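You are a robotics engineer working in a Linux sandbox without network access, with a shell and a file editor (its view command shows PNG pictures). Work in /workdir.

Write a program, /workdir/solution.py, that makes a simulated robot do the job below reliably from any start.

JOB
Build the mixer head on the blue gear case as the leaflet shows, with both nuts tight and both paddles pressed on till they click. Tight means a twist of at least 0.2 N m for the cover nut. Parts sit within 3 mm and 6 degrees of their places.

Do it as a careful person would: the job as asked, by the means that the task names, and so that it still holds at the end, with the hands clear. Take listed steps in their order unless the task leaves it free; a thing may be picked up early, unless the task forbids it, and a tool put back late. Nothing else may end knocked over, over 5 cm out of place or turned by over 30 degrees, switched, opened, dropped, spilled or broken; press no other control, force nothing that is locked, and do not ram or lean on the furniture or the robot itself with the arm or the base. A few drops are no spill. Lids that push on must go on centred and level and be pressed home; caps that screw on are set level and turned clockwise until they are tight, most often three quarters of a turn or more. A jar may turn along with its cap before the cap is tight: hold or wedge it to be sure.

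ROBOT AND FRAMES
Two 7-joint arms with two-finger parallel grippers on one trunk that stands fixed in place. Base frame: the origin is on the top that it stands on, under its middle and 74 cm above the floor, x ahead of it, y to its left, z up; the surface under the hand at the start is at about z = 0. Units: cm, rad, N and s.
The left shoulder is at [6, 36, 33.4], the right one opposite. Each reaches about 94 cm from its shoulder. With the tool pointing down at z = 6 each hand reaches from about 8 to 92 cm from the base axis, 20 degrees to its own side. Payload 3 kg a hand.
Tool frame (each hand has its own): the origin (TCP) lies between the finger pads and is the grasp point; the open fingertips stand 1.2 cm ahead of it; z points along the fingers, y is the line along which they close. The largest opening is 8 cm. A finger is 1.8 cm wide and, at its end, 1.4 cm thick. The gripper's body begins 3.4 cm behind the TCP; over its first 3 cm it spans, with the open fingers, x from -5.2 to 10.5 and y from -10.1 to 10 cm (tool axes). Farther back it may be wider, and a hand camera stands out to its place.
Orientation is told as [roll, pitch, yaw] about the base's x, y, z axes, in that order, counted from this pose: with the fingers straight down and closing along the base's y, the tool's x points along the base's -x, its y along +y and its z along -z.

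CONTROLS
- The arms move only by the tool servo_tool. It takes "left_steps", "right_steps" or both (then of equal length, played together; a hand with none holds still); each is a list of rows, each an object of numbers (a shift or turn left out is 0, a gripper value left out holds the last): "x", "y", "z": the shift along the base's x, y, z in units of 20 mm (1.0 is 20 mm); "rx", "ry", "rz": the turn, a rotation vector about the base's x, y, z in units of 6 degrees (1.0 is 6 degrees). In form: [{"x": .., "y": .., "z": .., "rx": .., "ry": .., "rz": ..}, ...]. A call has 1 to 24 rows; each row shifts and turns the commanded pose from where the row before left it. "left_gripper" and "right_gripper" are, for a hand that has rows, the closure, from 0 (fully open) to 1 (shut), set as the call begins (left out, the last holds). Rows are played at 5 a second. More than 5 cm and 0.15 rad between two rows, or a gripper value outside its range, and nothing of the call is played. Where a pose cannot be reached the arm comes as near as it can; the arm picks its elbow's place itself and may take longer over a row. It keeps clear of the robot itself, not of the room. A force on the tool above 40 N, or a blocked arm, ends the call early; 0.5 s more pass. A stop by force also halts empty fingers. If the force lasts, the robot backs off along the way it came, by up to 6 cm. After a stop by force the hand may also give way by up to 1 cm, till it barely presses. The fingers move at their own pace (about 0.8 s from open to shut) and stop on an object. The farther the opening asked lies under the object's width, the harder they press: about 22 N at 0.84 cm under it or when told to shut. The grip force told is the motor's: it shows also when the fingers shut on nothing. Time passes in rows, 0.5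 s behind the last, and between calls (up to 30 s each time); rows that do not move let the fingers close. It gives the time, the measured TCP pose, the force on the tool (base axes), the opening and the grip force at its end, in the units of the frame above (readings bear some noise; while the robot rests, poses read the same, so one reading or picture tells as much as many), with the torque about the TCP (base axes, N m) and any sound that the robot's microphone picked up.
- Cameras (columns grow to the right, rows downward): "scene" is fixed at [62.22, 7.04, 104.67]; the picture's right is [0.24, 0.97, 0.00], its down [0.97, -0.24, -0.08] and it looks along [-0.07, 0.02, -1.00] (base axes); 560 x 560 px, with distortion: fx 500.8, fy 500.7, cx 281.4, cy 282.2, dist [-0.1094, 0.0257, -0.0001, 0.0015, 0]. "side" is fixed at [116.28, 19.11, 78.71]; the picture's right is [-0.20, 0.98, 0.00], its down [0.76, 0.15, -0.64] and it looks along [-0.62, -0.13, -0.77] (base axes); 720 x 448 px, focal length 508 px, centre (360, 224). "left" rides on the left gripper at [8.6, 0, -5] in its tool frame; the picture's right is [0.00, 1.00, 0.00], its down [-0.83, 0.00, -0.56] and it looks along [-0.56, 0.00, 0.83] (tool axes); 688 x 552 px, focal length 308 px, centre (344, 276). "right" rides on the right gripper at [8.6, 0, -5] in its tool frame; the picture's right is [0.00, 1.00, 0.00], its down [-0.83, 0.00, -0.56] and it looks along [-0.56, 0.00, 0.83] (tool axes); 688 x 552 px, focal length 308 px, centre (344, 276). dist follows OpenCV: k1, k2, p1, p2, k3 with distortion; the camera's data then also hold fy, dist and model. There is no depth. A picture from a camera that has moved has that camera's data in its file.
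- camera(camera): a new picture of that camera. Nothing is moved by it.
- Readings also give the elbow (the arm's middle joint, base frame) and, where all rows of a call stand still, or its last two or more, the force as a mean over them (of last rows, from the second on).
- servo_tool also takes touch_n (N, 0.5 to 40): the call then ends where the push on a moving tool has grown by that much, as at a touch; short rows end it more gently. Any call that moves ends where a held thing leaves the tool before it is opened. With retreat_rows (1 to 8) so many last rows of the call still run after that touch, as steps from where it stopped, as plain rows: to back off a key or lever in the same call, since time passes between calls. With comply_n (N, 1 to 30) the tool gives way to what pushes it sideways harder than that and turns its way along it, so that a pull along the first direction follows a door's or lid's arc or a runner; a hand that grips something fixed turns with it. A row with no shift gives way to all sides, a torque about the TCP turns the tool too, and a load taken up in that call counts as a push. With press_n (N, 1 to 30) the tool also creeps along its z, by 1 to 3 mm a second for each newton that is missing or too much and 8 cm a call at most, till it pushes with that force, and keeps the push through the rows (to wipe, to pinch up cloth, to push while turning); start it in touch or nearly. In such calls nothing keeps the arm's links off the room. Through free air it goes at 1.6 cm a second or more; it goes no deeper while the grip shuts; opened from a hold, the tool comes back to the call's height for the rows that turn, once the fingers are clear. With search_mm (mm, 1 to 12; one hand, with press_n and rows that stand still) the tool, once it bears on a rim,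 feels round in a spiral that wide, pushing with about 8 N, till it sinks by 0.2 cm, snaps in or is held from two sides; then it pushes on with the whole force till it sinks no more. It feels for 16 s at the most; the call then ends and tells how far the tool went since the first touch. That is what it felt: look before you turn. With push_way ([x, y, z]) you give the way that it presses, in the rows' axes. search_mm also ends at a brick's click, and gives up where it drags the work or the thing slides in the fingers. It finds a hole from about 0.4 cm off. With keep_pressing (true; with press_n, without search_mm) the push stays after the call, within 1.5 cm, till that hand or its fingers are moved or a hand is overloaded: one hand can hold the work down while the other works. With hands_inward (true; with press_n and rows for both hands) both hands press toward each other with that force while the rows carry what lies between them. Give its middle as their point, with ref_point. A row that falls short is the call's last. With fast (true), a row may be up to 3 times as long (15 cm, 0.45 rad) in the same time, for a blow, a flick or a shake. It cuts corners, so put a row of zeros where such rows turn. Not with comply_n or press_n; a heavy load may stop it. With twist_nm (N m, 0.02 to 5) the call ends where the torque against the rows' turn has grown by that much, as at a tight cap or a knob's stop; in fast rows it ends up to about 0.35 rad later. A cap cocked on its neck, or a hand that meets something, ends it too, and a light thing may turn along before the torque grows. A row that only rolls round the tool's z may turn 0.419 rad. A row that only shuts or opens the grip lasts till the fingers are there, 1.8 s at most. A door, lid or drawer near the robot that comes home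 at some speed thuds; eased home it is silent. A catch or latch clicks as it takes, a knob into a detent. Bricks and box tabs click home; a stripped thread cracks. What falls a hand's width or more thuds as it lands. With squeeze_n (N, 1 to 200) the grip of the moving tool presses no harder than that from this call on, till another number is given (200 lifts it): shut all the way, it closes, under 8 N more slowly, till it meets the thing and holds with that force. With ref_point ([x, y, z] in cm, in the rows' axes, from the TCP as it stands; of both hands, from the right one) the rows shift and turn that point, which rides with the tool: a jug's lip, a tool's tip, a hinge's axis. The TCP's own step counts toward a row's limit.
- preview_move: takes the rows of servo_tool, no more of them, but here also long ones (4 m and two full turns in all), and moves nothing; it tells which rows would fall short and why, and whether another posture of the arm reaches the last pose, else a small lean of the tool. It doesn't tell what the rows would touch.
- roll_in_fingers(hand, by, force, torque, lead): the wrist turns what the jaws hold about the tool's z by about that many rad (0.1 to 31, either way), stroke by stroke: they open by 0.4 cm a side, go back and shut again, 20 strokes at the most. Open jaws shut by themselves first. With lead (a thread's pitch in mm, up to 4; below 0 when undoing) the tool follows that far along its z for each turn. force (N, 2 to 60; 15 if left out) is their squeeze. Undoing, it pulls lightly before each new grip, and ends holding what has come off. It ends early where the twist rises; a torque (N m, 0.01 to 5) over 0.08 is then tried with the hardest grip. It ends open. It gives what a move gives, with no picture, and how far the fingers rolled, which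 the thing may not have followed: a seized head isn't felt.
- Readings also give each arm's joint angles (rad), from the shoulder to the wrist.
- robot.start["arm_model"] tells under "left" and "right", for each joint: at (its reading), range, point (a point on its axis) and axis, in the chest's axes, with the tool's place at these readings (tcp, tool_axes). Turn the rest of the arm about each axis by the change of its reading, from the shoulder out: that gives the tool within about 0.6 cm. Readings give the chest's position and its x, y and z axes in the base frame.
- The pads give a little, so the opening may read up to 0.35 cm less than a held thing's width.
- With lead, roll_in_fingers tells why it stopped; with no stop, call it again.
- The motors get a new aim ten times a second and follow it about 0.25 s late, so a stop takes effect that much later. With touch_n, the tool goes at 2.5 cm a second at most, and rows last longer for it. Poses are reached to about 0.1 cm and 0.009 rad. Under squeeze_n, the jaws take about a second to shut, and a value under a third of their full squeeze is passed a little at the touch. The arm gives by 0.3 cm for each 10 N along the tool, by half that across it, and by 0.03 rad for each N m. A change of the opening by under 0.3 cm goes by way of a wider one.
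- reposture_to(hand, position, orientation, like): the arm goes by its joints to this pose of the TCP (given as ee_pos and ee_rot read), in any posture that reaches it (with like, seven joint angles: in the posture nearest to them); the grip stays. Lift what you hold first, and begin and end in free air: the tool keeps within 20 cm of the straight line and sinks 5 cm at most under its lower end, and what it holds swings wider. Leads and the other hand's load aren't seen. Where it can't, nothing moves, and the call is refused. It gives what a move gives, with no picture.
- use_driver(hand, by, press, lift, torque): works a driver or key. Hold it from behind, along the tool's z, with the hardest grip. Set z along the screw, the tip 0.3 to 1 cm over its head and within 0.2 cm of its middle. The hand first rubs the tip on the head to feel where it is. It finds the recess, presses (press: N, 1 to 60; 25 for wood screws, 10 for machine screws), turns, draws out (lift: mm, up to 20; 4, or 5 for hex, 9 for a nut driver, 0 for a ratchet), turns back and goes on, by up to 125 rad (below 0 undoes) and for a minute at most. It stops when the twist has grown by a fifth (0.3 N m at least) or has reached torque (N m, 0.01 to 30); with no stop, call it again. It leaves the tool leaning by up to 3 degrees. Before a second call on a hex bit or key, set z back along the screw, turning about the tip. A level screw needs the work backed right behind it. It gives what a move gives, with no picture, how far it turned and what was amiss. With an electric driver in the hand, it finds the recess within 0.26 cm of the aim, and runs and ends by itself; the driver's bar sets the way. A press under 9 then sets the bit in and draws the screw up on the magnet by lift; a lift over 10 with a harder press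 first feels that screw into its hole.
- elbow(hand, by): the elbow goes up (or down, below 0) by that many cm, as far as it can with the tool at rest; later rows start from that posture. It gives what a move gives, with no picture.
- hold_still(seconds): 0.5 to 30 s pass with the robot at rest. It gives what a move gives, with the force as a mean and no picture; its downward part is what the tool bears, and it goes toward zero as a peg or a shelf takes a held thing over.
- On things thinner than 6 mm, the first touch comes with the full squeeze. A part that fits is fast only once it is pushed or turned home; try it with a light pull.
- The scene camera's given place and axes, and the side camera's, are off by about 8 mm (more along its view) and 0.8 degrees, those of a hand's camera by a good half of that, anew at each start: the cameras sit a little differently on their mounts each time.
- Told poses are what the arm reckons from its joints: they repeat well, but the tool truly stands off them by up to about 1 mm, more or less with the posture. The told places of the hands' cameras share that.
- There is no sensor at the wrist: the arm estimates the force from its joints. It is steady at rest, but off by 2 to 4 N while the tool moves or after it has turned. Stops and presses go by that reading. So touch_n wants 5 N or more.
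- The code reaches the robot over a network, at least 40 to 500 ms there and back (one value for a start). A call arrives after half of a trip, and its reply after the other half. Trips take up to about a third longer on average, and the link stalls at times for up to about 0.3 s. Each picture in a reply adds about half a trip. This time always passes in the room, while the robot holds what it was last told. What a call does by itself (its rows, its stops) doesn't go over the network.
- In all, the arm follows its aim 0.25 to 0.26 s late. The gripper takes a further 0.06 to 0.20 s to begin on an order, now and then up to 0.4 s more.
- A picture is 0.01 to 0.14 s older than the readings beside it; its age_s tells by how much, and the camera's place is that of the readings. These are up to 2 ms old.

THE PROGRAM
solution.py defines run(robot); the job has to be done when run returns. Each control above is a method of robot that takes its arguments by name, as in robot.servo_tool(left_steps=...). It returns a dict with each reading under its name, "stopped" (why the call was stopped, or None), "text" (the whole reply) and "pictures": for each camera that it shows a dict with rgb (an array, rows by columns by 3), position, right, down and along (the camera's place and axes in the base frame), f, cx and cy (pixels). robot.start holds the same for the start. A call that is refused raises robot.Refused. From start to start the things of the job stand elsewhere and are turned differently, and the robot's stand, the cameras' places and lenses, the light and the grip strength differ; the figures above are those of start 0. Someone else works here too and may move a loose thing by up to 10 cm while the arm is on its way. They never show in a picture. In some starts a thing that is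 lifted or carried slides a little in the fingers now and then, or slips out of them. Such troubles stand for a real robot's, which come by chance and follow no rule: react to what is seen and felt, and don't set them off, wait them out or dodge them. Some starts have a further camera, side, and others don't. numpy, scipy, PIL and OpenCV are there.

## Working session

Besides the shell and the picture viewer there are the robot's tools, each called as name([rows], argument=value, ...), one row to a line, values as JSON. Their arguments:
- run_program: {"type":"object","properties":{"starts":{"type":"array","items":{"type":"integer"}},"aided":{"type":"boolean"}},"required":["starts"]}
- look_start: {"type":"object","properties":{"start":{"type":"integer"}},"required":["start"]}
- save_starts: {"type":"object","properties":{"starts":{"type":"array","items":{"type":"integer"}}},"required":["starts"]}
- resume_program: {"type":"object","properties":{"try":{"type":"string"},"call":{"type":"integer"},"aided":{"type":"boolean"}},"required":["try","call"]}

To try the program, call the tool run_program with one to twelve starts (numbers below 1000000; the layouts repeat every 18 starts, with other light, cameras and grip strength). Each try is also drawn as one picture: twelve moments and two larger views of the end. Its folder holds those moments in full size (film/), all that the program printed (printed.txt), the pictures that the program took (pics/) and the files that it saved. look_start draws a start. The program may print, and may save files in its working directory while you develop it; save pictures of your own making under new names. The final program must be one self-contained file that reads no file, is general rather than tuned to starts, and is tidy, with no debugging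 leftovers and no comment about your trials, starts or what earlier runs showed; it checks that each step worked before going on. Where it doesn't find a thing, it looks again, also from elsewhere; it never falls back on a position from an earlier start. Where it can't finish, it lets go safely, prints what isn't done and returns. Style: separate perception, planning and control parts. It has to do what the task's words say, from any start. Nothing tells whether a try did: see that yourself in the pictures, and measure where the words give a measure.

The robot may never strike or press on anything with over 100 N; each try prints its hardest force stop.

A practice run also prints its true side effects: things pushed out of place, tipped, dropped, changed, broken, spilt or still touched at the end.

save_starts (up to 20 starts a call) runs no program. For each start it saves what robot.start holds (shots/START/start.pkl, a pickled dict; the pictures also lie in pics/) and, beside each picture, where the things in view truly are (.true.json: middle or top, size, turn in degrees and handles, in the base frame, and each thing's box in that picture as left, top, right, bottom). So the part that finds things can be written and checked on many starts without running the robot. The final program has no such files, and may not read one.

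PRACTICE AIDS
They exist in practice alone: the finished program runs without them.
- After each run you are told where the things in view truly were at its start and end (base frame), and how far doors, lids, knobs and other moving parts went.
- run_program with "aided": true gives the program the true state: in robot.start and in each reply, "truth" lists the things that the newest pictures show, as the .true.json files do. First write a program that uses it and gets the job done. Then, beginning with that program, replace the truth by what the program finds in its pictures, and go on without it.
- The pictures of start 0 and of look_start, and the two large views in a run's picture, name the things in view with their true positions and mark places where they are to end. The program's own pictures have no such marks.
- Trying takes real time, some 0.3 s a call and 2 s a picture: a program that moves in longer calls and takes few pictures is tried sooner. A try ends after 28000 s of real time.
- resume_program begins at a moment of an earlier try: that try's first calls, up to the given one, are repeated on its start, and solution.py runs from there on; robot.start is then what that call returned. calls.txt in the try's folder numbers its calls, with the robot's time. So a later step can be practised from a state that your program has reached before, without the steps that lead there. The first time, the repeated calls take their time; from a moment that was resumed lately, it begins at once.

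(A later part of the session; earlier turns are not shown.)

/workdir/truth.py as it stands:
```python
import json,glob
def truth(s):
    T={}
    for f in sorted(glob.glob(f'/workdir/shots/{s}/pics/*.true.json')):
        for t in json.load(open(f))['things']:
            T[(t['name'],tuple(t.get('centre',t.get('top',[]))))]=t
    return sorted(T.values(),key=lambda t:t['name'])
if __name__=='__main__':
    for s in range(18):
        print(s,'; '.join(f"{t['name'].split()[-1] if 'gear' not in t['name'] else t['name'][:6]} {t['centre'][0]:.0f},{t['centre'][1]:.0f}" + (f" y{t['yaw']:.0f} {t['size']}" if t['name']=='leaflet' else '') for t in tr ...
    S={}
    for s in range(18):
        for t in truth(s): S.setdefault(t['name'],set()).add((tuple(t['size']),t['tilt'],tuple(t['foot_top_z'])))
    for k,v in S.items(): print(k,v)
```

```bash
cd /workdir; cat src/90_assembly* src/35_search*; cat dev/lib.py
```

```text
class NutTurner:
    """Screws a nut down with the fingers, stroke by stroke. It begins with the fingers shut on the nut."""
    TIGHT = 0.2
    MOST_STROKES = 40

    def __init__(self, bench, arm, nut, seat):
        self.bench, self.arm, self.nut, self.seat = bench, arm, nut, seat
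        self.gap = nut.kind.short
        self.height = arm.place[2] - self.gap

    def free_turn(self, swing):
        arm, things = self.arm, self.bench.things(self.nut)
        return free_swing(arm.chain, arm.read("joint angles"), arm.place, swing, HAND_BALLS, things)

    def turn(self, angle, sink, pace, **options):
        """Turns clockwise. Tells whether the twist stopped it."""
        shares = np.linspace(0, 1, int(angle / pace) + 2)[1:]
        poses = [moved(self.arm.aim, -sink * share * Z, -angle * share * Z) for share in shares]
        return self.arm.play(poses, **options)

    def grip_anew(self):
        """Lets go, turns back, looks how far down the nut is and grips it again."""
        arm, nut = self.arm, self.nut
        arm.set_fingers(nut.grip.width + RELEASE_PLAY)
        turn = self.free_turn(NUT_SWING)
        back = np.r_[self.seat[:2, 3], self.height + self.gap, 0, 0, arm.place[5] + turn]
        arm.play(tool_pose(np.linspace(arm.place, back, int(abs(turn) / 0.4) + 2)[1:]), fast=True)
        pose, _ = on_seat(nut.kind, self.seat, [arm.look()], self.bench.things(nut))
        note("nut", round(self.gap, 3), "seen", (pose - self.seat)[:3, 3] * 10, round(_, 2), "lag", difference(arm.aim, arm.pose)[0], "turn %.1f" % turn)
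        self.gap = pose[2, 3] - self.seat[2, 3]
        arm.set_fingers(0)
        if not arm.holds:
            raise Setback("the nut has come off its stud")

    def run_down(self):
        """Turns the nut till it sinks no more."""
        turned_idly, lowest = 0.0, self.gap
        for _ in range(self.MOST_STROKES):
            angle = max(0.0, -self.free_turn(-NUT_SWING))
            bite = 0.12 * (self.gap > self.nut.kind.short - 0.1)
            self.turn(angle, np.clip(self.gap, 0, PITCH * angle / TURN) + bite, 0.3 if self.gap > 0.15 else 0.2)
            self.gap = max(0, self.gap - PITCH * angle / TURN)
            self.grip_anew()
            turned_idly = 0.0 if self.gap < lowest - 0.05 else turned_idly + angle
            lowest = lowest if turned_idly else self.gap
            if turned_idly > 4 and self.gap < 0.15:
                return
            if turned_idly > 14:
                break
        raise Setback("the nut doesn't go down its thread")

    def tighten(self):
        """Turns on with the fingers sliding, the longer the weaker their grip, and tries the nut's twist."""
        to_slide = max(3.0, 25 * min(1.5, 20 / self.arm.read("grip_force")) ** 2.5)
        for _ in range(self.MOST_STROKES):
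            angle = max(0.0, -self.free_turn(-NUT_SWING))
            if to_slide > 0:
                self.turn(angle, 0, 0.2)
            elif self.turn(angle, 0, 0.05, twist_nm=self.TIGHT):
                return
            to_slide -= angle
            self.grip_anew()
        raise Setback("the nut doesn't get tight")


class Assembler:
    """Fits the parts to the case, step by step."""
    ATTEMPTS = 20
    HOME = 0.12         # a part is taken to be down when it seems to be no farther than this over its seat
    NEARLY = 0.25       # and when it goes no farther, this will do

    def __init__(self, bench):
        self.bench, self.handler = bench, Handler(bench)

    def loose(self, kind=None):
        return [part for part in self.bench.parts if part.kind.grips and not part.fitted and kind in (None, part.kind)]

    def plan(self, kind, seat):
        """The next move toward filling a seat: a part to the seat, or a part out of the way or to a better spot."""
        bench, handler = self.bench, self.handler
        if kind in bench.missing():
            bench.search_for_missing()
        parts = sorted(self.loose(kind), key=lambda part: norm(part.middle - seat[:3, 3]))
        strays = [part for part in self.loose() if lies_on_case(part, bench.case)]
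        burdens = [top for top in self.loose() if any(top is not part and rests_on(top, part) for part in parts)]
        parts = strays or burdens or parts
        plan = cheapest([handler.plan_to_seat(part, seat) for part in parts if part.kind is kind and len(strays) < 2])
        for part in parts:
            plan = plan or handler.plan_to_table(part)
        if plan is None:
            for part in parts[:1]:
                handler.nudge(part)
            raise Setback(f"no {kind.name} was found that a hand can take")
        return plan

    def line_up(self, arm, seat):
        """Holds the part just over its seat, by a picture that shows both. Gives the seat as this arm reckons it."""
        load = arm.load
        view, off = self.bench.look_at_case(arm, replace(load, pose=arm.pose @ load.pose))
        if self.handler.has_slid(arm, view):
            raise Setback(f"the {load.kind.name} has slid in the fingers")
        note("case", off, "lag", difference(arm.aim, arm.pose)[0])
        seat = moved(seat, off * (1, 1, 0))
        hover = arm.chain.place_of(moved(seat, (load.kind.entry + 0.35) * Z) @ inverse(load.pose))
        arm.follow([raised(hover, max(0, arm.place[2] - hover[2] - 0.3)), hover], 1)
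        return seat

    @staticmethod
    def gap(arm, seat):
        return (arm.pose @ arm.load.pose)[2, 3] - seat[2, 3] - arm.load.kind.short

    def lower(self, arm, seat, force=7):
        """Lowers the part till it meets something."""
        arm.feel(-max(0.1, self.gap(arm, seat) + 0.15 + arm.aim[2, 3] - arm.pose[2, 3]) * Z, force, 0.15)
        note("lower", round(self.gap(arm, seat), 2), ((arm.pose @ arm.load.pose) - seat)[:2, 3], arm.read("contact_force"))

    def work_in(self, arm, seat, radii=(0.1, 0.2, 0.3)):
        """Lowers the part, and wriggles it where it sticks, ever wider. Tells whether it got all the way down."""
        self.lower(arm, seat)
        radii = list(radii)
        while radii and self.gap(arm, seat) > self.HOME:
            before, depth = self.gap(arm, seat), 0.3 + arm.aim[2, 3] - arm.pose[2, 3]
            arm.wriggle(min(radii[0], before / 3), 0.05 / (1 + arm.load.grip.offset), depth)
            self.lower(arm, seat, 6)
            if self.gap(arm, seat) > before - 0.15:
                radii = radii[1:] if before > self.NEARLY else []
        return self.gap(arm, seat) < self.NEARLY

    def key_on(self, arm, seat):
        """Turns the sun gear tooth by tooth till its hidden square hole meets the shaft."""
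        way = -np.sign(arm.chain.swing(arm.place))
        for radius, tooth in itertools.product((0.1, 0.2), range(4)):
            hover = moved(seat, (arm.load.kind.entry + 0.2) * Z, way * tooth * TOOTH * Z) @ inverse(arm.load.pose)
            arm.follow([raised(arm.place, hover[2, 3] - arm.place[2]), arm.chain.place_of(hover)], 1)
            if self.work_in(arm, seat, [radius]):
                return True
        return False

    def press_on(self, arm, seat):
        """Presses a paddle down, ever harder, till it clicks."""
        sounds = self.bench.link.sounds
        sounds.clear()
        if not self.work_in(arm, seat) and self.gap(arm, seat) > 0.8:
            return False
        for _ in range(4):
            if any(word in sound for sound in sounds for word in ("snap", "click")):
                return True
            arm.feel(-0.2 * Z, 8, 0.1)
        return False

    def screw_on(self, arm, seat):
        if not self.work_in(arm, seat):
            return False
        turner = NutTurner(self.bench, arm, arm.load, seat)
        turner.run_down()
        turner.tighten()
        return True

    def inspect(self, part, seat):
        """Looks at a part that was let go on its seat, from more sides if in doubt. Gives how far it stands proud."""
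        bench, arm, views = self.bench, self.bench.working, []
        for swing in (None, -1.6, 1.6):
            if swing is not None:
                yaw = arm.chain.bearing(part.middle) + arm.chain.middle_yaw + swing
                with suppress(NoWay):
                    arm.travel(viewing_place(part.middle, 20, yaw, 0.6), bench.things(), opening=FULL_OPENING)
            views.append(bench.look_at_case(arm, part)[0])
            part.pose, score = on_seat(part.kind, seat, views, bench.things(part))
            proud = apply(part.pose, part.shape.skin)[:, 2].max() - seat[2, 3] - part.shape.height
            note("inspect", part.kind.name, *difference(seat, part.pose), "proud %.2f" % proud, round(score, 2))
            if score > 0.4 and proud < self.NEARLY:
                break
        if score < 0.35:
            bench.lose(part)
            raise Setback(f"the {part.kind.name} isn't on its seat")
        return proud

    def fit(self, arm, seat):
        """Puts the held part on its seat, lets go, and checks by eye that it is there."""
        bench, kind = self.bench, arm.load.kind
        poses, costs = seat_choices(arm.chain, arm.load, seat, bench.things())
        seat = poses[self.handler.bring(arm, poses @ inverse(arm.load.pose), costs, kind.entry + 1)]
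        put_on = {SUN_GEAR: self.key_on, NUTS: self.screw_on, PADDLES: self.press_on}.get(kind, self.work_in)
        if not put_on(arm, self.line_up(arm, seat)):
            raise Setback(f"the {kind.name} doesn't go on")
        part = self.handler.release(arm, RELEASE_PLAY)
        taps = 3 * (kind is SEALING_RING)
        while self.inspect(part, seat) > self.NEARLY:
            if not taps:
                raise Setback(f"the {kind.name} isn't all the way down")
            self.handler.poke(part, -0.2 * Z)
            taps -= 1
        part.pose, part.fitted = upright(*seat[:3, 3], yaw_of(part.pose)), True
        note("FITTED", kind.name)

    def fill(self, kind, place):
        """Gets a part of that kind fitted at that place on the case."""
        seat = self.bench.case.pose @ place
        last = Setback(f"a {kind.name} was moved again and again without getting to its seat")
        for _ in range(self.ATTEMPTS):
            try:
                self.handler.free_hand()
                plan = self.plan(kind, seat)
                note("PLAN", plan.part.kind.name, plan.part.middle, plan.arm.name, "yaw %.2f lean %.2f cost %.1f" % (plan.grasp.yaw, plan.grasp.lean, plan.cost), 'seat' if plan.to_seat else round(tilt_of(plan.part.pose), 2))
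                self.handler.take(plan)
                if plan.to_seat:
                    self.fit(plan.arm, seat)
                    return
                self.handler.set_down(plan.arm)
            except Setback as setback:
                print(f"Setback: {setback}.")
                note("SETBACK", setback)
                last = setback
        self.handler.free_hand()
        raise last


def lies_on_case(part, case):
    skin = apply(inverse(case.pose) @ part.pose, part.shape.skin)
    return np.any((norm(skin[:, :2]) < 7) & (skin[:, 2] > 3))


def rests_on(part, other):
    """Whether some of the part lies closely over the other."""
    skin = apply(part.pose, part.shape.skin)
    under = min(other.distance(skin - depth * Z).min() for depth in (0.3, 0.6, 0.9))
    return under < -0.1 and (other.shape.span > part.shape.span or part.middle[2] > other.middle[2])


def run(robot):
    bench = Bench(robot)
    note(bench)
    to_do = [(kind, place) for kind in STEPS for place in kind.seats]
    try:
        bench.get_to_know()
        assembler = Assembler(bench)
        while to_do:
            assembler.fill(*to_do[0])
            del to_do[0]
        print("The mixer head is built.")
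    except Setback as setback:
        print(f"Gave up: {setback}. Not fitted: {', '.join(kind.name for kind, _ in to_do)}.")
    with suppress(Setback):
        bench.use(None)


def search(shape, poses, shifts, views, slack, screens=()):
    """Of all poses at all shifts, the one whose edges meet the pictures' best, give or take `slack`, and its score."""
    hits, counts = np.zeros((len(poses), len(shifts))), np.zeros((len(poses), 1))
    middle = apply(poses[0], shape.middle)
    for view in views:
        to_camera = inverse(view.pose)
        scale = view.focal[0] / norm(view.eye - middle)
        responses = view.responses(int(np.clip(slack * scale + 0.5, 0, 5)))
        offsets = (shifts @ view.pose[:3, :3]).T[..., None].astype(np.float32)
        samples = np.vstack([apply(pose, shape.flesh[:30]) for pose in poses])
        in_the_way = [screen for screen in screens if screen.hides(samples, view.eye).any()]
        for i, pose in enumerate(poses):
            outline = view.outline(shape, to_camera @ pose, max(2.5, shape.span * scale / 10), in_the_way)
            x, y, depth = apply(to_camera @ pose, outline.points).T[:, None].astype(np.float32) + offsets
            column, row = (np.clip(side / depth * float(focal) + float(centre + 0.5), 0, int(size) - 1).astype(np.int32)
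                           for side, focal, centre, size in zip((x, y), view.focal, view.centre, view.size))
            hits[i] += responses[view.direction(outline.normals), row, column].sum(1) / 255
            counts[i] += len(outline.points)
    scores = hits / (counts + 10)
    pose, shift = np.unravel_index(scores.argmax(), scores.shape)
    return moved(poses[pose], shifts[shift]), scores.max()


def best_match(shape, poses, radius, step, views, screens=(), rise=0.0):
    """The best of the poses when each may shift level by up to `radius` and upward by up to `rise`, and its score."""
    shifts = grid(either_way(radius, step), either_way(radius, step), np.arange(0, rise + 0.01, 1.5 * step))
    return search(shape, poses, shifts[norm(shifts[:, :2]) <= radius + step / 2], views, step / 2, screens)


def find_blue(view):
    """Where the picture shows a blue patch as large as the case, or None."""
    xs, ys = np.arange(10, 95, 0.5), np.arange(-60, 60, 0.5)
    points = grid(xs, ys, [3.5])
    pixels = view.project(points)
    blue = np.clip((view.colours(view.index(pixels)) @ (-0.5, 1, 0) - 0.1) / 0.15, 0, 1) * view.shows(pixels)
    kernel = cv2.getStructuringElement(cv2.MORPH_ELLIPSE, (27, 27)).astype(float)
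    filling = cv2.filter2D(blue.reshape(len(xs), len(ys)), -1, kernel / kernel.sum())
    return points[filling.argmax()] * (1, 1, 0) if filling.max() > 0.4 else None


def find_leaflet(view, case):
    """The pose of the printed board that faces the case, or None."""
    def on_board(across, up):
        return grid(across, up, [0]) @ np.array([[21, 0, 0], [0, 15.4, 26.5], [0, 0, 0]]) - 9.65 * Y

    wide, high = np.linspace(-0.95, 0.95, 16), np.linspace(0.03, 0.97, 12)
    rims = [on_board(wide, [0]), on_board(wide, [1]), on_board([-1], high), on_board([1], high)]
    face = on_board(wide[1::2], high[1::2])
    red, blue, lightness = np.moveaxis(view.colours(...), -1, 0)
    paper = cv2.dilate(((red > blue + 0.12) & (lightness > 0)).astype(np.uint8), np.ones((7, 7), np.uint8))
    printed = cv2.dilate(view.busy(), np.ones((13, 13), np.uint8))
    responses = view.responses(4)
    best, found = 0.4, None
    for yaw in np.arange(0, TURN, 0.04):
        axes = rotation(yaw * Z)
        places = case + grid(np.arange(-30, 30, 1.2), np.arange(18, 50, 1.2), [0]) @ axes.T
        tallies = []
        for points in (*rims, face):
            pixels = view.project(places[:, None] + points @ axes.T)
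            shown, index = view.shows(pixels), view.index(pixels)
            direction = view.direction((pixels[:, -1:] - pixels[:, :1])[..., ::-1] * (1, -1))
            marks = paper[index] * printed[index] if points is face else (responses[(direction, *index)] / 255) ** 2
            tallies.append(np.mean(np.where(shown, marks, 0.4), 1))
        scores = np.sqrt(np.mean(tallies[:4], 0) * tallies[4])
        if scores.max() > best:
            best, found = scores.max(), make_pose(places[scores.argmax()], axes)
    return None if found is None else refine(BOARD, found, [view], [1, 1, 0, 0, 0, 0.05], (7, 5, 3))


def fit_case(pose, view):
    """The case as a camera sees it whose true place isn't known yet."""
    sight = apply(pose, CASE.middle) - view.eye
    poses = [moved(pose, share * sight) for share in np.arange(-0.08, 0.09, 0.01)]
    pose, _ = best_match(PLATED_CASE, poses, 1.2, 0.15, [view])
    fits = [refine(PLATED_CASE, moved(pose, share * sight), [view], [0.5, 0.5, 0.6, 0.01, 0.01, 0.04])
            for share in (-0.015, 0, 0.015)]
    return max(fits, key=lambda fit: support(PLATED_CASE, fit, [view]))


def find_case(near, view):
    """The pose of the case from one close picture, or None."""
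    pose, _ = best_match(PLATED_CASE, [upright(*near[:2], 0, yaw) for yaw in np.arange(0, np.pi, 0.06)], 6, 0.4, [view])
    fits = [fit_case(pose @ upright(0, 0, 0, turn), view) for turn in (0, TURN / 4)]
    best = max(fits, key=lambda fit: support(PLATED_CASE, fit, [view]))
    return best if support(CASE, best, [view]) > 0.4 else None


def calibrate(views, case, mount_doubts, case_doubts):
    """How a camera truly sits on its mount, and the pose of the case, from pictures of the case."""
    def mount_of(values):
        return make_pose(values[:3], rotation(values[3:6]))

    def case_of(values):
        return upright(*(case[:2, 3] + values[6:8]), 0, yaw_of(case) + values[8])

    def placer(view):
        return lambda values: inverse(view.told @ mount_of(values)) @ case_of(values)

    def misfits(shares):
        return np.r_[shares, np.ravel([apply(placer(view)(shares * doubts), CASE.skin) - apply(fit, CASE.skin)
                                       for view, fit in zip(views, fits)])]

    doubts = np.r_[mount_doubts, case_doubts]
    fits = [inverse(view.pose) @ fit_case(best_match(PLATED_CASE, [case], 5, 0.4, [view])[0], view) for view in views]
    rough = least_squares(misfits, np.zeros(9), loss="soft_l1").x * doubts
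    values = adjust([(view, CASE, placer(view), ()) for view in views], doubts, (4, 3, 2, 1.5, 1.5, 1.5), rough)
    return mount_of(values), case_of(values)
import sys,glob,pickle,time,os; sys.path.insert(0,'/workdir')
_src=''.join(open(f).read() for f in sorted(glob.glob('/workdir/src/*.py')))
open('/tmp/all_src.py','w').write(_src)
exec(compile(_src,'/tmp/all_src.py','exec'))
from truth import truth
np.set_printoptions(suppress=True,precision=2,linewidth=200)
def start(i): return pickle.load(open(f'/workdir/shots/{i}/start.pkl','rb'))
def tiles(ims,cols):
    ims=list(ims)
    h=max(i.shape[0] for i in ims); w=max(i.shape[1] for i in ims)
    ims=[cv2.copyMakeBorder(i,0,h-i.shape[0],0,w-i.shape[1],cv2.BORDER_CONSTANT) for i in ims]
    while len(ims)%cols: ims.append(ims[0]*0)
    return np.vstack([np.hstack(ims[i:i+cols]) for i in range(0,len(ims),cols)])
def draw(v,items,s=4,pad=12,screens=(),rot=True,full=False):
    os_=[v.outline(sh,inverse(v.pose)@T,2.5,screens) for sh,T in items]
    px=np.vstack([o.pixels for o in os_]+[np.zeros((0,2))])
    if not len(px) and not full: return np.zeros((8,8,3),np.uint8)
    if full: lo=np.zeros(2,int); hi=v.size
    else: lo=np.maximum(px.min(0).astype(int)-pad,0); hi=np.minimum(px.max(0).astype(int)+pad,v.size)
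    im=v.rgb[lo[1]:hi[1],lo[0]:hi[0],::-1]
    im=(255*(im/255.)**.7).astype(np.uint8)
    if s>20: s=s/max(im.shape)
    im=cv2.resize(im,None,fx=s,fy=s,interpolation=cv2.INTER_CUBIC if s>1 else cv2.INTER_AREA)
    for p in px:
        q=((p-lo+.5)*s-.5).round().astype(int); im[q[1]:q[1]+1+(s>2),q[0]:q[0]+1+(s>2)]=(0,0,255)
    return im[::-1,::-1].copy() if rot else im
def fitdims(make,d0,items,reaches=(6,4,3,2,2,1.5,1.5,1.5),sig=.3,doubts=[0]*6,screens=()):
    """items: list of (pose, views); each pose gets its own correction"""
    d=np.array(d0,float); d0=d.copy(); poses=[p for p,_ in items]; n=len(d)
    for reach in reaches:
        A=[];b=[];w=[]
        sh=make(d); alts=[make(d+1e-6*e) for e in np.eye(n)]
        for k,(_,views) in enumerate(items):
          pose=poses[k]
          for v in views:
            C=inverse(v.pose)@pose; eye=inverse(C)[:3,3]; sp=.0913
            P,Tn=sh.edges(eye,sp); px=v.to_pixels(apply(C,P)); ok=~sh.hides(P,eye)&v.sees(apply(pose,P),screens)
            nn=unit(v.to_pixels(apply(C,P+.01*Tn))-px)[:,::-1]*(1,-1)
            off,cl=v.nearest_edges(Outline(P[ok],Tn[ok],px[ok],nn[ok]),reach)
            J=np.zeros((ok.sum(),n+6*len(items)))
            try:
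                for j,a in enumerate(alts): J[:,j]=np.sum((v.to_pixels(apply(C,a.edges(eye,sp)[0]))-px)*nn,1)[ok]/1e-6
            except ValueError: continue
            for j,e in enumerate(np.eye(6)): J[:,n+6*k+j]=np.sum((v.project(apply(moved(pose,e[:3]*1e-6,e[3:]*1e-6),P))-px)*nn,1)[ok]/1e-6
            A.append(J);b.append(off);w.append(cl)
        A=np.vstack(A);b=np.concatenate(b);cl=np.concatenate(w); st=np.zeros(A.shape[1])
        s=np.r_[np.ones(n)*sig,np.tile(np.maximum(doubts,1e-7),len(items))]
        for sc in (.6,.4,.3,.3):
            w=.2*cl**2/(1+((b-A@st)/(sc*reach))**2)**2
            st=np.linalg.solve((A.T*w)@A+np.diag(s**-2.),(A.T*w)@b-np.r_[(d-d0)/sig**2,np.zeros(6*len(items))])
        d+=st[:n]; poses=[moved(p,st[n+6*k:][:3],st[n+6*k+3:][:3]) for k,p in enumerate(poses)]
    print('dims',d.round(3).tolist(),'support',np.array([support(make(d),p,v,screens) for p,(_,v) in zip(poses,items)]))
    return d,poses
def toolof(rd,h): return make_pose(rd[h+'_ee_pos'],Rotation.from_euler('xyz',rd[h+'_ee_rot']).as_matrix()@TOOL_DOWN)
def loadlog(run):
    fs=glob.glob(f'/workdir/runs/{run}/log.seq')
    if fs:
        f=open(fs[0],'rb'); st=pickle.load(f); log=[]
        while True:
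            try: log.append(pickle.load(f))
            except Exception: break
        return dict(start=st,log=log,**{k:log[-1]['state'][k] for k in ('mounts','shifts','case','leaflet')})
    return pickle.load(open(glob.glob(f'/workdir/runs/{run}/log.pkl')[0],'rb'))
def viewof(L,e):
    (c,p),=e['pictures'].items(); v=View({**p,'rgb':cv2.imdecode(p['rgb'],1)}); v.cam=c; v.rd=e['readings']; v.where=e['where']; v.truth=e['truth']
    v.told=moved(v.told,L.get('shifts',{}).get(c,np.zeros(3)))
    v.pose=v.told@L.get('mounts',{}).get(c,np.eye(4))
    if c in('left','right'):
        v.tool=toolof(v.rd,c); v.screens=[Thing(fingers(round(v.rd[c+'_gripper_width'],1)),v.tool)]
    return v
def surveyed(s):
    L=loadlog(f'00[89]_start{s}' if isinstance(s,int) else s); V=[viewof(L,e) for e in L['log'] if e['pictures'] and 'get_to_know' in e['where']]
    fx=[Thing(TRUNK,make_pose(),.2),Thing(ARM_STAND,upright(6,36),.2),Thing(ARM_STAND,upright(6,-36),.2),Thing(PLATED_CASE,L['case']),Thing(LEAFLET,L['leaflet'],1.5)]
    return L,V,fx
class Replay:
    """plays a log back, whatever is asked"""
    class Refused(Exception): pass
    def __init__(self,L,stop=10**9): self.start=L['start']; self.log=L['log']; self.i=0; self.stop=min(stop,len(self.log))
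    def __getattr__(self,name):
        def call(**k):
            if self.i>=self.stop: raise StopIteration
            e=self.log[self.i]; self.i+=1; assert e['control']==name,(self.i,name,e['control'])
            return {**e['readings'],'pictures':{c:{**p,'rgb':cv2.imdecode(p['rgb'],1)} for c,p in e['pictures'].items()}}
        return call
KN={k.name:k for k in (*STEPS,PADDLE_HOLDER)}
def partof(name,pose,fitted=False): return Part(KN[name].shape,pose,kind=KN[name],fitted=fitted)
def true_pose(t):
    k=KN[t['name']]; return upright(*t['centre'][:2],(sum(t['foot_top_z'])+t['centre'][2])/3-k.shape.height/2,np.radians(t['yaw']))
def nearest_truth(e,part):
    c=[t for t in e['truth'] or [] if t['name']==part.kind.name]
    return min(c,key=lambda t:norm(np.array(t['centre'])-part.middle)) if c else None
def note(*a):
    if not isinstance(a[0],Bench): print(*a)
def bench_at(L,n):
    """the bench as it was after call n (state as logged with call n+1)"""
    class R:
        class Refused(Exception): pass
        start={**L['start'],'pictures':globals()['start'](0)['pictures']}
        def camera(self,camera): return self.start
        def preview_move(self,**k): return {'text':''}
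    b=Bench(R()); s=L['log'][min(n,len(L['log'])-1)]['state']; b.link.readings.update(L['log'][n-1]['readings'])
    b.case=Thing(PLATED_CASE,s['case']); b.leaflet=Thing(LEAFLET,s['leaflet'],1.5); b.parts=[partof(*p) for p in s['parts']]
    for a in b.arms:
        a.mount=s['mounts'].get(a.name); a.camera_shift=s['shifts'][a.name]; a.aim=a.pose
        if s['loads'][a.name]: a.load=partof(*s['loads'][a.name]); a.load.grip=min(a.load.kind.grips,key=lambda g:abs(g.width-a.opening))
    return b
```

```bash
cd /workdir; cp -r src src_draft6; cat dev/p201.py; cat dev/t7.py; cat dev/show.sh dev/sum.sh dev/stress2.py; cat src/70_control*
```

```text
exec(open('/workdir/dev/lib.py').read())
import json
D='/workdir/runs/034_start201/pics/'
CAMAX=np.column_stack([[0,1,0],[-0.829,0,-0.559],[-0.559,0,0.829]])
def pv(f):
    j=json.load(open(f[:-3]+'json')); v=View({**j,'rgb':cv2.imread(f)[...,::-1]}); v.cam=f.split('_')[-1][:-4]; v.n=int(os.path.basename(f).split('_')[0])
    v.tool=v.told@inverse(make_pose(CAMERA,CAMAX)); v.screens=[Thing(fingers(8.0),v.tool)]; return v
def pics(a,b): return sorted([pv(f) for f in glob.glob(D+'*t.png') if a<=int(os.path.basename(f).split('_')[0])<=b],key=lambda v:v.n)
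if not os.path.exists('/tmp/s201.pkl'):
    M={}
    V=pics(10,25); c=find_case(np.array([37.5,-13.4,3]),V[0]); c=upright(*c[:2,3],0,yaw_of(c))
    M['right'],c=calibrate(V,c,[0.6,0.6,0.9,.01,.01,.01],[2,2,.05])
    M['left'],c=calibrate(pics(65,80),c,[0.6,0.6,0.9,.01,.01,.01],[2,2,.05])
    pickle.dump((M,c),open('/tmp/s201.pkl','wb'))
M,c=pickle.load(open('/tmp/s201.pkl','rb'))
def views(a,b):
    V=pics(a,b)
    for v in V: v.pose=v.told@M[v.cam]
    return V
class R:
    class Refused(Exception): pass
    start=start(3)
    def camera(self,camera): return self.start
    def preview_move(self,**k): return {'text':''}
b=Bench(R()); b.arms[0].mount=M['left']; b.arms[1].mount=M['right']; b.working=b.arms[1]
b.case=Thing(PLATED_CASE,c); b.leaflet=Thing(LEAFLET,upright(62.9,2.5,0,np.radians(-46)),1.5)
b.parts=[Part(k.shape,c@s,kind=k,fitted=True) for k in STEPS[:3] for s in k.seats]
for k,x,y,a in [(SEALS,16,-16.5,0),(SEALS,49.8,-5.3,0),(GEAR_COVER,58.6,-20.9,-31),(NUTS,72.2,-26.9,0),(NUTS,62.5,-43.8,0),(PADDLES,51,-49.7,105),(PADDLE_HOLDER,48.7,-40,-35)]:
    b.parts.append(Part(k.shape,upright(x,y,0,np.radians(a)),kind=k))
exec(open('/workdir/dev/lib.py').read())
# offline planning check on true layouts
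class R:
    class Refused(Exception): pass
    def camera(self,camera): return self.start
def note(*a): pass
KN={k.name:k for k in (*STEPS,PADDLE_HOLDER)}
def fake(n):
    r=R(); r.start=start(n); b=Bench(r); b.arms[0].mount=b.arms[1].mount=np.eye(4); T=truth(n)
    L=[t for t in T if t['name']=='leaflet'][0]; b.leaflet=Thing(LEAFLET,upright(*L['centre'][:2],0,np.radians(L['yaw'])),1.5)
    if os.path.exists(f'/tmp/found{n}.pkl') and n<10:
        b.case=Thing(PLATED_CASE,loadlog(f'00[89]_start{n}')['case']); b.parts=[Part(KN[k].shape,p,kind=KN[k]) for k,p in pickle.load(open(f'/tmp/found{n}.pkl','rb'))]
        for p in b.parts: p.pose=settled(p,b.things(p))
    else:
        v=View(r.start['pictures']['scene']); c=find_blue(v); c[:2]-=find_leaflet(v,c)[:2,3]-L['centre'][:2]; c[1]=2*np.sign(L['centre'][1]); b.case=Thing(PLATED_CASE,upright(*c))
    for t in T:
        k=KN.get(t['name'])
        if k and (k in b.missing() or n>=10): b.parts.append(Part(k.shape,resting(k.shape,np.r_[t['centre'][:2],0],np.radians(t['tilt']),np.radians(t['yaw'])),kind=k))
    return b
if __name__=='__main__':
  for n in map(int,sys.argv[1:]):
    b=fake(n); A=Assembler(b); o=[]; t=time.time()
    for k in STEPS:
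        for pl in k.seats:
            seat=b.case.pose@pl
            for i in range(3):
                keep=list(b.parts)
                try: p=A.plan(k,seat)
                except Setback as e: p=None; b.parts=keep
                if p is None: o.append(f'**FAIL {k.name} {A.loose(k)[0].middle.round()}'); q=A.loose(k)[0]; q.pose=seat; q.fitted=True; break
                b.working=p.arm
                if p.to_seat: o.append(f'{p.arm.name[0]}{p.cost:.1f}'); p.part.pose=seat; p.part.fitted=True; break
                P,c=A.handler.spots(p.part,p.part.middle).choices(p.arm.chain,p.grasp.load(p.part)); P=P[c.argmin()]
                o.append(f'[{p.part.kind.name.split()[-1]} {p.part.middle[:2].round()} {p.arm.name[0]} lean {np.degrees(p.grasp.lean):.0f} c{p.cost:.1f} tilt {tilt_of(P):.2f} to {P[:2,3].round()}]'); p.part.pose=at_rest(p.part.kind,P)
    print(n,'%.0fs'%(time.time()-t),*o,flush=True)
#!/bin/bash
awk -v a=$2 -v b=$3 '{n=$1; sub(/#/,"",n); if(n+0>=a && n+0<=b) print}' /workdir/runs/$1/notes.txt | sed 's/; the commanded.*//; s/array//g' | cut -c1-170; echo
#!/bin/bash
cd /workdir; for d in runs/$1_start*; do echo "== $d $(grep -c PREVIEW $d/notes.txt) previews"; grep -E "SETBACK|STOP.*(limit|left the|block|reach)|searched|found|PLAN.*[0-9]$|CRASH|Gave|built|^calls|Error" $d/notes.txt | sed 's/; the commanded.*//; s/(the readings.*//' | cut -c1-170; done


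# ---- stress: large parts let go over the case
import os
DICE = np.random.default_rng(int.from_bytes(os.urandom(4), 'big'))
DROPS = {'sealing ring': 2, 'gear cover': 2}
_fit = Assembler.fit
def _clumsy(self, arm, seat):
    kind = arm.load.kind
    if DROPS.get(kind.name):
        DROPS[kind.name] -= 1
        there = moved(seat, DICE.uniform(1.5, 8) * heading(DICE.uniform(0, TURN)) + (10.3 - seat[2, 3]) * Z)
        poses, costs = seat_choices(arm.chain, arm.load, there, self.bench.things())
        self.handler.bring(arm, poses @ inverse(arm.load.pose), costs, 0)
        print('INJECT', kind.name, (there - seat)[:3, 3])
        with suppress(Setback): arm.play([arm.aim] * 3, arm.opening + 2)
        arm.load.grip = replace(arm.load.grip, width=20)
        raise Setback('injected drop')
    _fit(self, arm, seat)
Assembler.fit = _clumsy
_fill = Assembler.fill
def _fill2(self, kind, place):
    if kind is NUTS: raise Setback('enough')
    self.ATTEMPTS = 12
    _fill(self, kind, place)
Assembler.fill = _fill2


# ======================================================================================================================
# Control
# ======================================================================================================================

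class Setback(Exception):
    """A step didn't work out. It may if it is tried anew."""


class NoWay(Setback):
    """The arm found no route and has stayed in free air."""


class Link:
    """The robot, with its newest readings and the sounds that it has heard."""

    def __init__(self, robot):
        self.robot = robot
        self.readings = dict(robot.start)
        self.sounds = []

    def call(self, control, **arguments):
        try:
            reply = getattr(self.robot, control)(**arguments)
        except self.robot.Refused as refusal:
            raise Setback(f"{control} was refused: {refusal}") from refusal
        self.readings.update(reply)
        if "heard" in reply:
            self.sounds.append(str(reply["heard"]))
        return reply

    def view(self, camera):
        return View(self.call("camera", camera=camera)["pictures"][camera])


class Arm:
    """One arm with its gripper and camera. `aim` is the pose that the rows sent so far have commanded."""
    MOST_ROWS = 24

    def __init__(self, link, name):
        self.link, self.name = link, name
        chest = make_pose(link.readings["chest position"], np.transpose(link.readings["chest axes"]))
        self.chain = Chain(link.readings["arm_model"][name], chest)
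        self.aim = self.pose
        self.camera_shift = apply(self.pose, CAMERA) - link.view(name).eye
        self.mount = None
        self.load = None

    def read(self, name):
        return np.array(self.link.readings[f"{self.name}_{name}"], float)

    @property
    def pose(self):
        return make_pose(self.read("ee_pos"), Rotation.from_euler("xyz", self.read("ee_rot")).as_matrix() @ TOOL_DOWN)

    @property
    def place(self):
        return self.chain.place_of(self.aim)

    @property
    def opening(self):
        return float(self.read("gripper_width"))

    @property
    def holds(self):
        return self.load is not None and self.opening > self.load.grip.width - 0.4

    def look(self):
        """A picture of the hand's camera, whose told place is shifted to agree with the tool's."""
        view = self.link.view(self.name)
        view.told, view.tool = moved(view.told, self.camera_shift), self.pose
        view.pose = view.told if self.mount is None else view.told @ self.mount
        view.screens = [Thing(fingers(round(self.opening, 1)), self.pose)]
        return view

    def rows(self, poses):
        steps = [np.concatenate(difference(a, b)) for a, b in zip([self.aim, *poses], poses)]
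        names, units = ("x", "y", "z", "rx", "ry", "rz"), np.repeat([2, np.radians(6)], 3)
        return {f"{self.name}_steps": [dict(zip(names, (step / units).tolist())) for step in steps]}

    def play(self, poses, opening=None, **options):
        """Goes through the poses, one a row. Tells whether it was stopped by the touch or twist that was asked for."""
        if opening is not None:
            options[f"{self.name}_gripper"] = float(np.clip(1 - opening / FULL_OPENING, 0, 1))
        for batch in np.array_split(np.array(poses), -(-len(poses) // self.MOST_ROWS)):
            reply = self.link.call("servo_tool", **self.rows(batch), **options)
            stop = reply["stopped"] or ("a pose was out of reach" if "out of reach" in reply["text"] else "")
            if "row's line" in stop:
                row = norm((batch - self.pose)[:, :3, 3]).argmin()
                way = unit(difference([self.aim, *batch][row], batch[row])[0])
                self.aim = moved(batch[row], way * (way @ difference(batch[row], self.pose)[0]))
            else:
                self.aim = self.pose if stop else batch[-1]
            if "asked" in stop or "passed its limit" in stop and "touch_n" in options:
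                return True
            if stop:
                raise Setback(f"the {self.name} arm didn't get through ({stop})")
        return False

    def eased(self, corners, stride, turn=0.14):
        """Poses along the legs between places, with a soft start and stop on each."""
        poses = []
        for a, b in zip(corners, corners[1:]):
            strides = max(norm(b[:3] - a[:3]) / stride, (norm(b[3:5] - a[3:5]) + abs(b[5] - a[5])) / turn)
            if strides > 1e-6:
                paces = np.r_[0.3, 0.7, np.ones(int(strides) - 1), 0.7, 0.3] if strides > 1 else np.ones(2)
                poses.extend(tool_pose(a + np.outer(np.cumsum(paces) / paces.sum(), b - a)))
        return poses or [self.aim]

    def follow(self, corners, stride=4.5, **options):
        """Goes through free air by way of these places."""
        self.play(self.eased([self.place, *corners], stride), **options)
        self.aim = moved(self.aim, *[0.25 * off for off in difference(self.aim, self.pose)])

    def rise(self, height, stride=1.2):
        """Lifts the empty hand straight up."""
        above = raised(self.place, height)
        try:
            self.follow([above], stride)
        except Setback:     # a finger that still touched something ends the move as it comes off
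            self.follow([above], stride)

    def in_reach(self, corners):
        """Asks the robot itself whether it can go by way of these places."""
        legs = zip([self.place, *corners], corners)
        places = np.vstack([np.linspace(a, b, min(5, int(effort(b - a) / 12) + 2))[1:] for a, b in legs])
        return "fall short" not in self.link.call("preview_move", **self.rows(tool_pose(places)))["text"]

    def reposture(self):
        """Brings the elbow back to its usual place."""
        postures, _ = usual_postures(self.chain, self.place[None])
        self.link.call("reposture_to", hand=self.name, position=self.read("ee_pos").tolist(),
                       orientation=self.read("ee_rot").tolist(), like=postures[0].tolist())
        self.aim = self.pose

    def route_to(self, goal, things, opening=None, onward=(), by_model=True):
        filling = hand_balls(self.opening, self.load)
        if opening is not None:
            filling = np.vstack([filling, finger_balls(opening)])
        posture = self.read("joint angles") if by_model else None
        routes = find_routes(self.chain, posture, self.place, goal, filling, things, onward)
        return next((list(route[1:]) for route in routes if self.in_reach([*route[1:], *onward])), None)

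    def travel(self, goal, things, onward=(), opening=None):
        """Goes round the things to a place, in a posture from which it can go on through the `onward` places."""
        stride = 4.5 if self.load is None else 3.0
        route = self.route_to(goal, things, opening, onward)
        if not route:
            bearing = np.clip(self.chain.bearing(goal), -0.8, 0.8)
            open_air = np.r_[self.chain.shoulder + 50 * heading(bearing) + 6 * Z, 0, 0, bearing + self.chain.middle_yaw]
            detour = self.route_to(open_air, things) or self.route_to(open_air, things, by_model=False)
            if detour:
                self.follow(detour, stride)
                self.reposture()
                route = self.route_to(goal, things, opening, onward)
        if not route:
            raise NoWay(f"the {self.name} arm finds no way to {np.round(goal[:3])}")
        self.follow(route, stride, opening=opening)

    def set_fingers(self, opening):
        self.play([self.aim], opening)
        for _ in range(3):
            before = self.opening
            if abs(before - opening) < 0.15 or self.read("grip_force") > 10:
                break
            self.play([self.aim] * 2)
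            if abs(self.opening - before) < 0.03:
                break

    def feel(self, shift, force, stride=0.25):
        """Moves till the push has grown by `force`, or by the whole shift. Tells whether it touched."""
        count = int(norm(shift) / stride) + 1
        return self.play([moved(self.aim, shift * (i + 1) / count) for i in range(count)], touch_n=force)

    def wriggle(self, radius, twist, depth):
        """Bears down and circles ever wider, twisting to and fro, to let a part find its way in."""
        centre = self.aim
        about = centre[:3, 3] if self.load is None else (centre @ self.load.pose)[:3, 3]
        circling = [moved(centre, radius * min(1, 0.3 + i / 12) * heading(i * TURN / 8) - depth * Z,
                          twist * np.sin(i * TURN / 5) * Z, about) for i in range(17)]
        self.play([moved(centre, -depth * Z), *circling, moved(centre, -depth * Z)], touch_n=25)
```

```bash
cd /workdir; dev/show.sh 036_start132 300 335; echo; dev/show.sh 036_start132 385 410;  echo; dev/show.sh 036_start126 255 290
```

```text
#305 565s seen gear cover [ 26.08 -12.79   0.  ] moved [-0.06 -0.01  0.  ] score 0.78
#307 567s seen gear cover [ 26.06 -12.81   0.  ] moved [-0.02 -0.01  0.  ] score 0.78
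#309 571s grip 2.75 35.0 off (([ 0.04,  0.07, -0.07]), ([0., 0., 0.]))
#310 571s held [-0.02  0.06  2.13] 0.66
#314 580s SETBACK injected drop
#329 597s searched [56.38 -1.01 11.44] missing [] [63.19  0.18  1.12] 0.0


#385 697s seen gear cover [63.12  0.17  0.4 ] moved [ 0.03 -0.01  0.02] score 0.81
#385 697s seen gear cover [63.13  0.16  0.4 ] moved [ 0.01 -0.01  0.  ] score 0.8
#387 703s grip 2.75 35.0 off (([-0.11,  0.  , -0.03]), ([-0.01, -0.  , -0.  ]))
#388 703s held [ 0.02 -0.    2.22] 0.75
#392 710s SETBACK injected drop
#406 728s searched [49.8  -4.25 11.52] missing [] [ 52.22 -15.62   1.12] 0.0
#406 728s PLAN gear cover [ 52.22 -15.62   1.12] left yaw 4.12 lean 0.00 cost 10.2 seat
#409 733s seen gear cover [ 52.19 -15.74   0.  ] moved [-0.03 -0.12  0.  ] score 0.42


#260 411s searched [57.23 -4.48 11.5 ] missing [] [56.55 -6.23  4.21] 0.54
#260 411s PLAN sealing ring [56.55 -6.23  4.21] left yaw -0.51 lean 0.00 cost 5.5 0.54
#264 438s seen sealing ring [56.66 -6.05  3.87] moved [0.03 0.   0.  ] score 0.75
#266 440s seen sealing ring [56.66 -6.07  3.82] moved [-0.01 -0.02 -0.06] score 0.74
#266 440s seen sealing ring [56.65 -6.06  3.82] moved [-0.    0.01  0.  ] score 0.75
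#268 444s grip 0.78 22.8 off (([-0.01, -0.04,  0.07]), ([0., 0., 0.]))
#269 444s held [ 0.15 -5.25  4.45] 0.68
#270 447s SETBACK there is no room to put the sealing ring down
#277 463s PLAN sealing ring [56.62 -6.49  4.1 ] left yaw -0.35 lean 0.09 cost 5.3 0.54
#280 472s seen sealing ring [56.55 -6.33  3.76] moved [-0.15 -0.03  0.  ] score 0.7
#282 474s seen sealing ring [56.55 -6.3   3.83] moved [-0.    0.04  0.07] score 0.73
#282 474s seen sealing ring [56.55 -6.3   3.83] moved [-0. -0.  0.] score 0.73
#284 478s grip 0.75 23.5 off (([ 0.01,  0.04, -0.01]), ([ 0.  ,  0.  , -0.01]))
#285 478s held [-0.53 -5.21  4.39] 0.47
#286 481s SETBACK there is no room to put the sealing ring down
```

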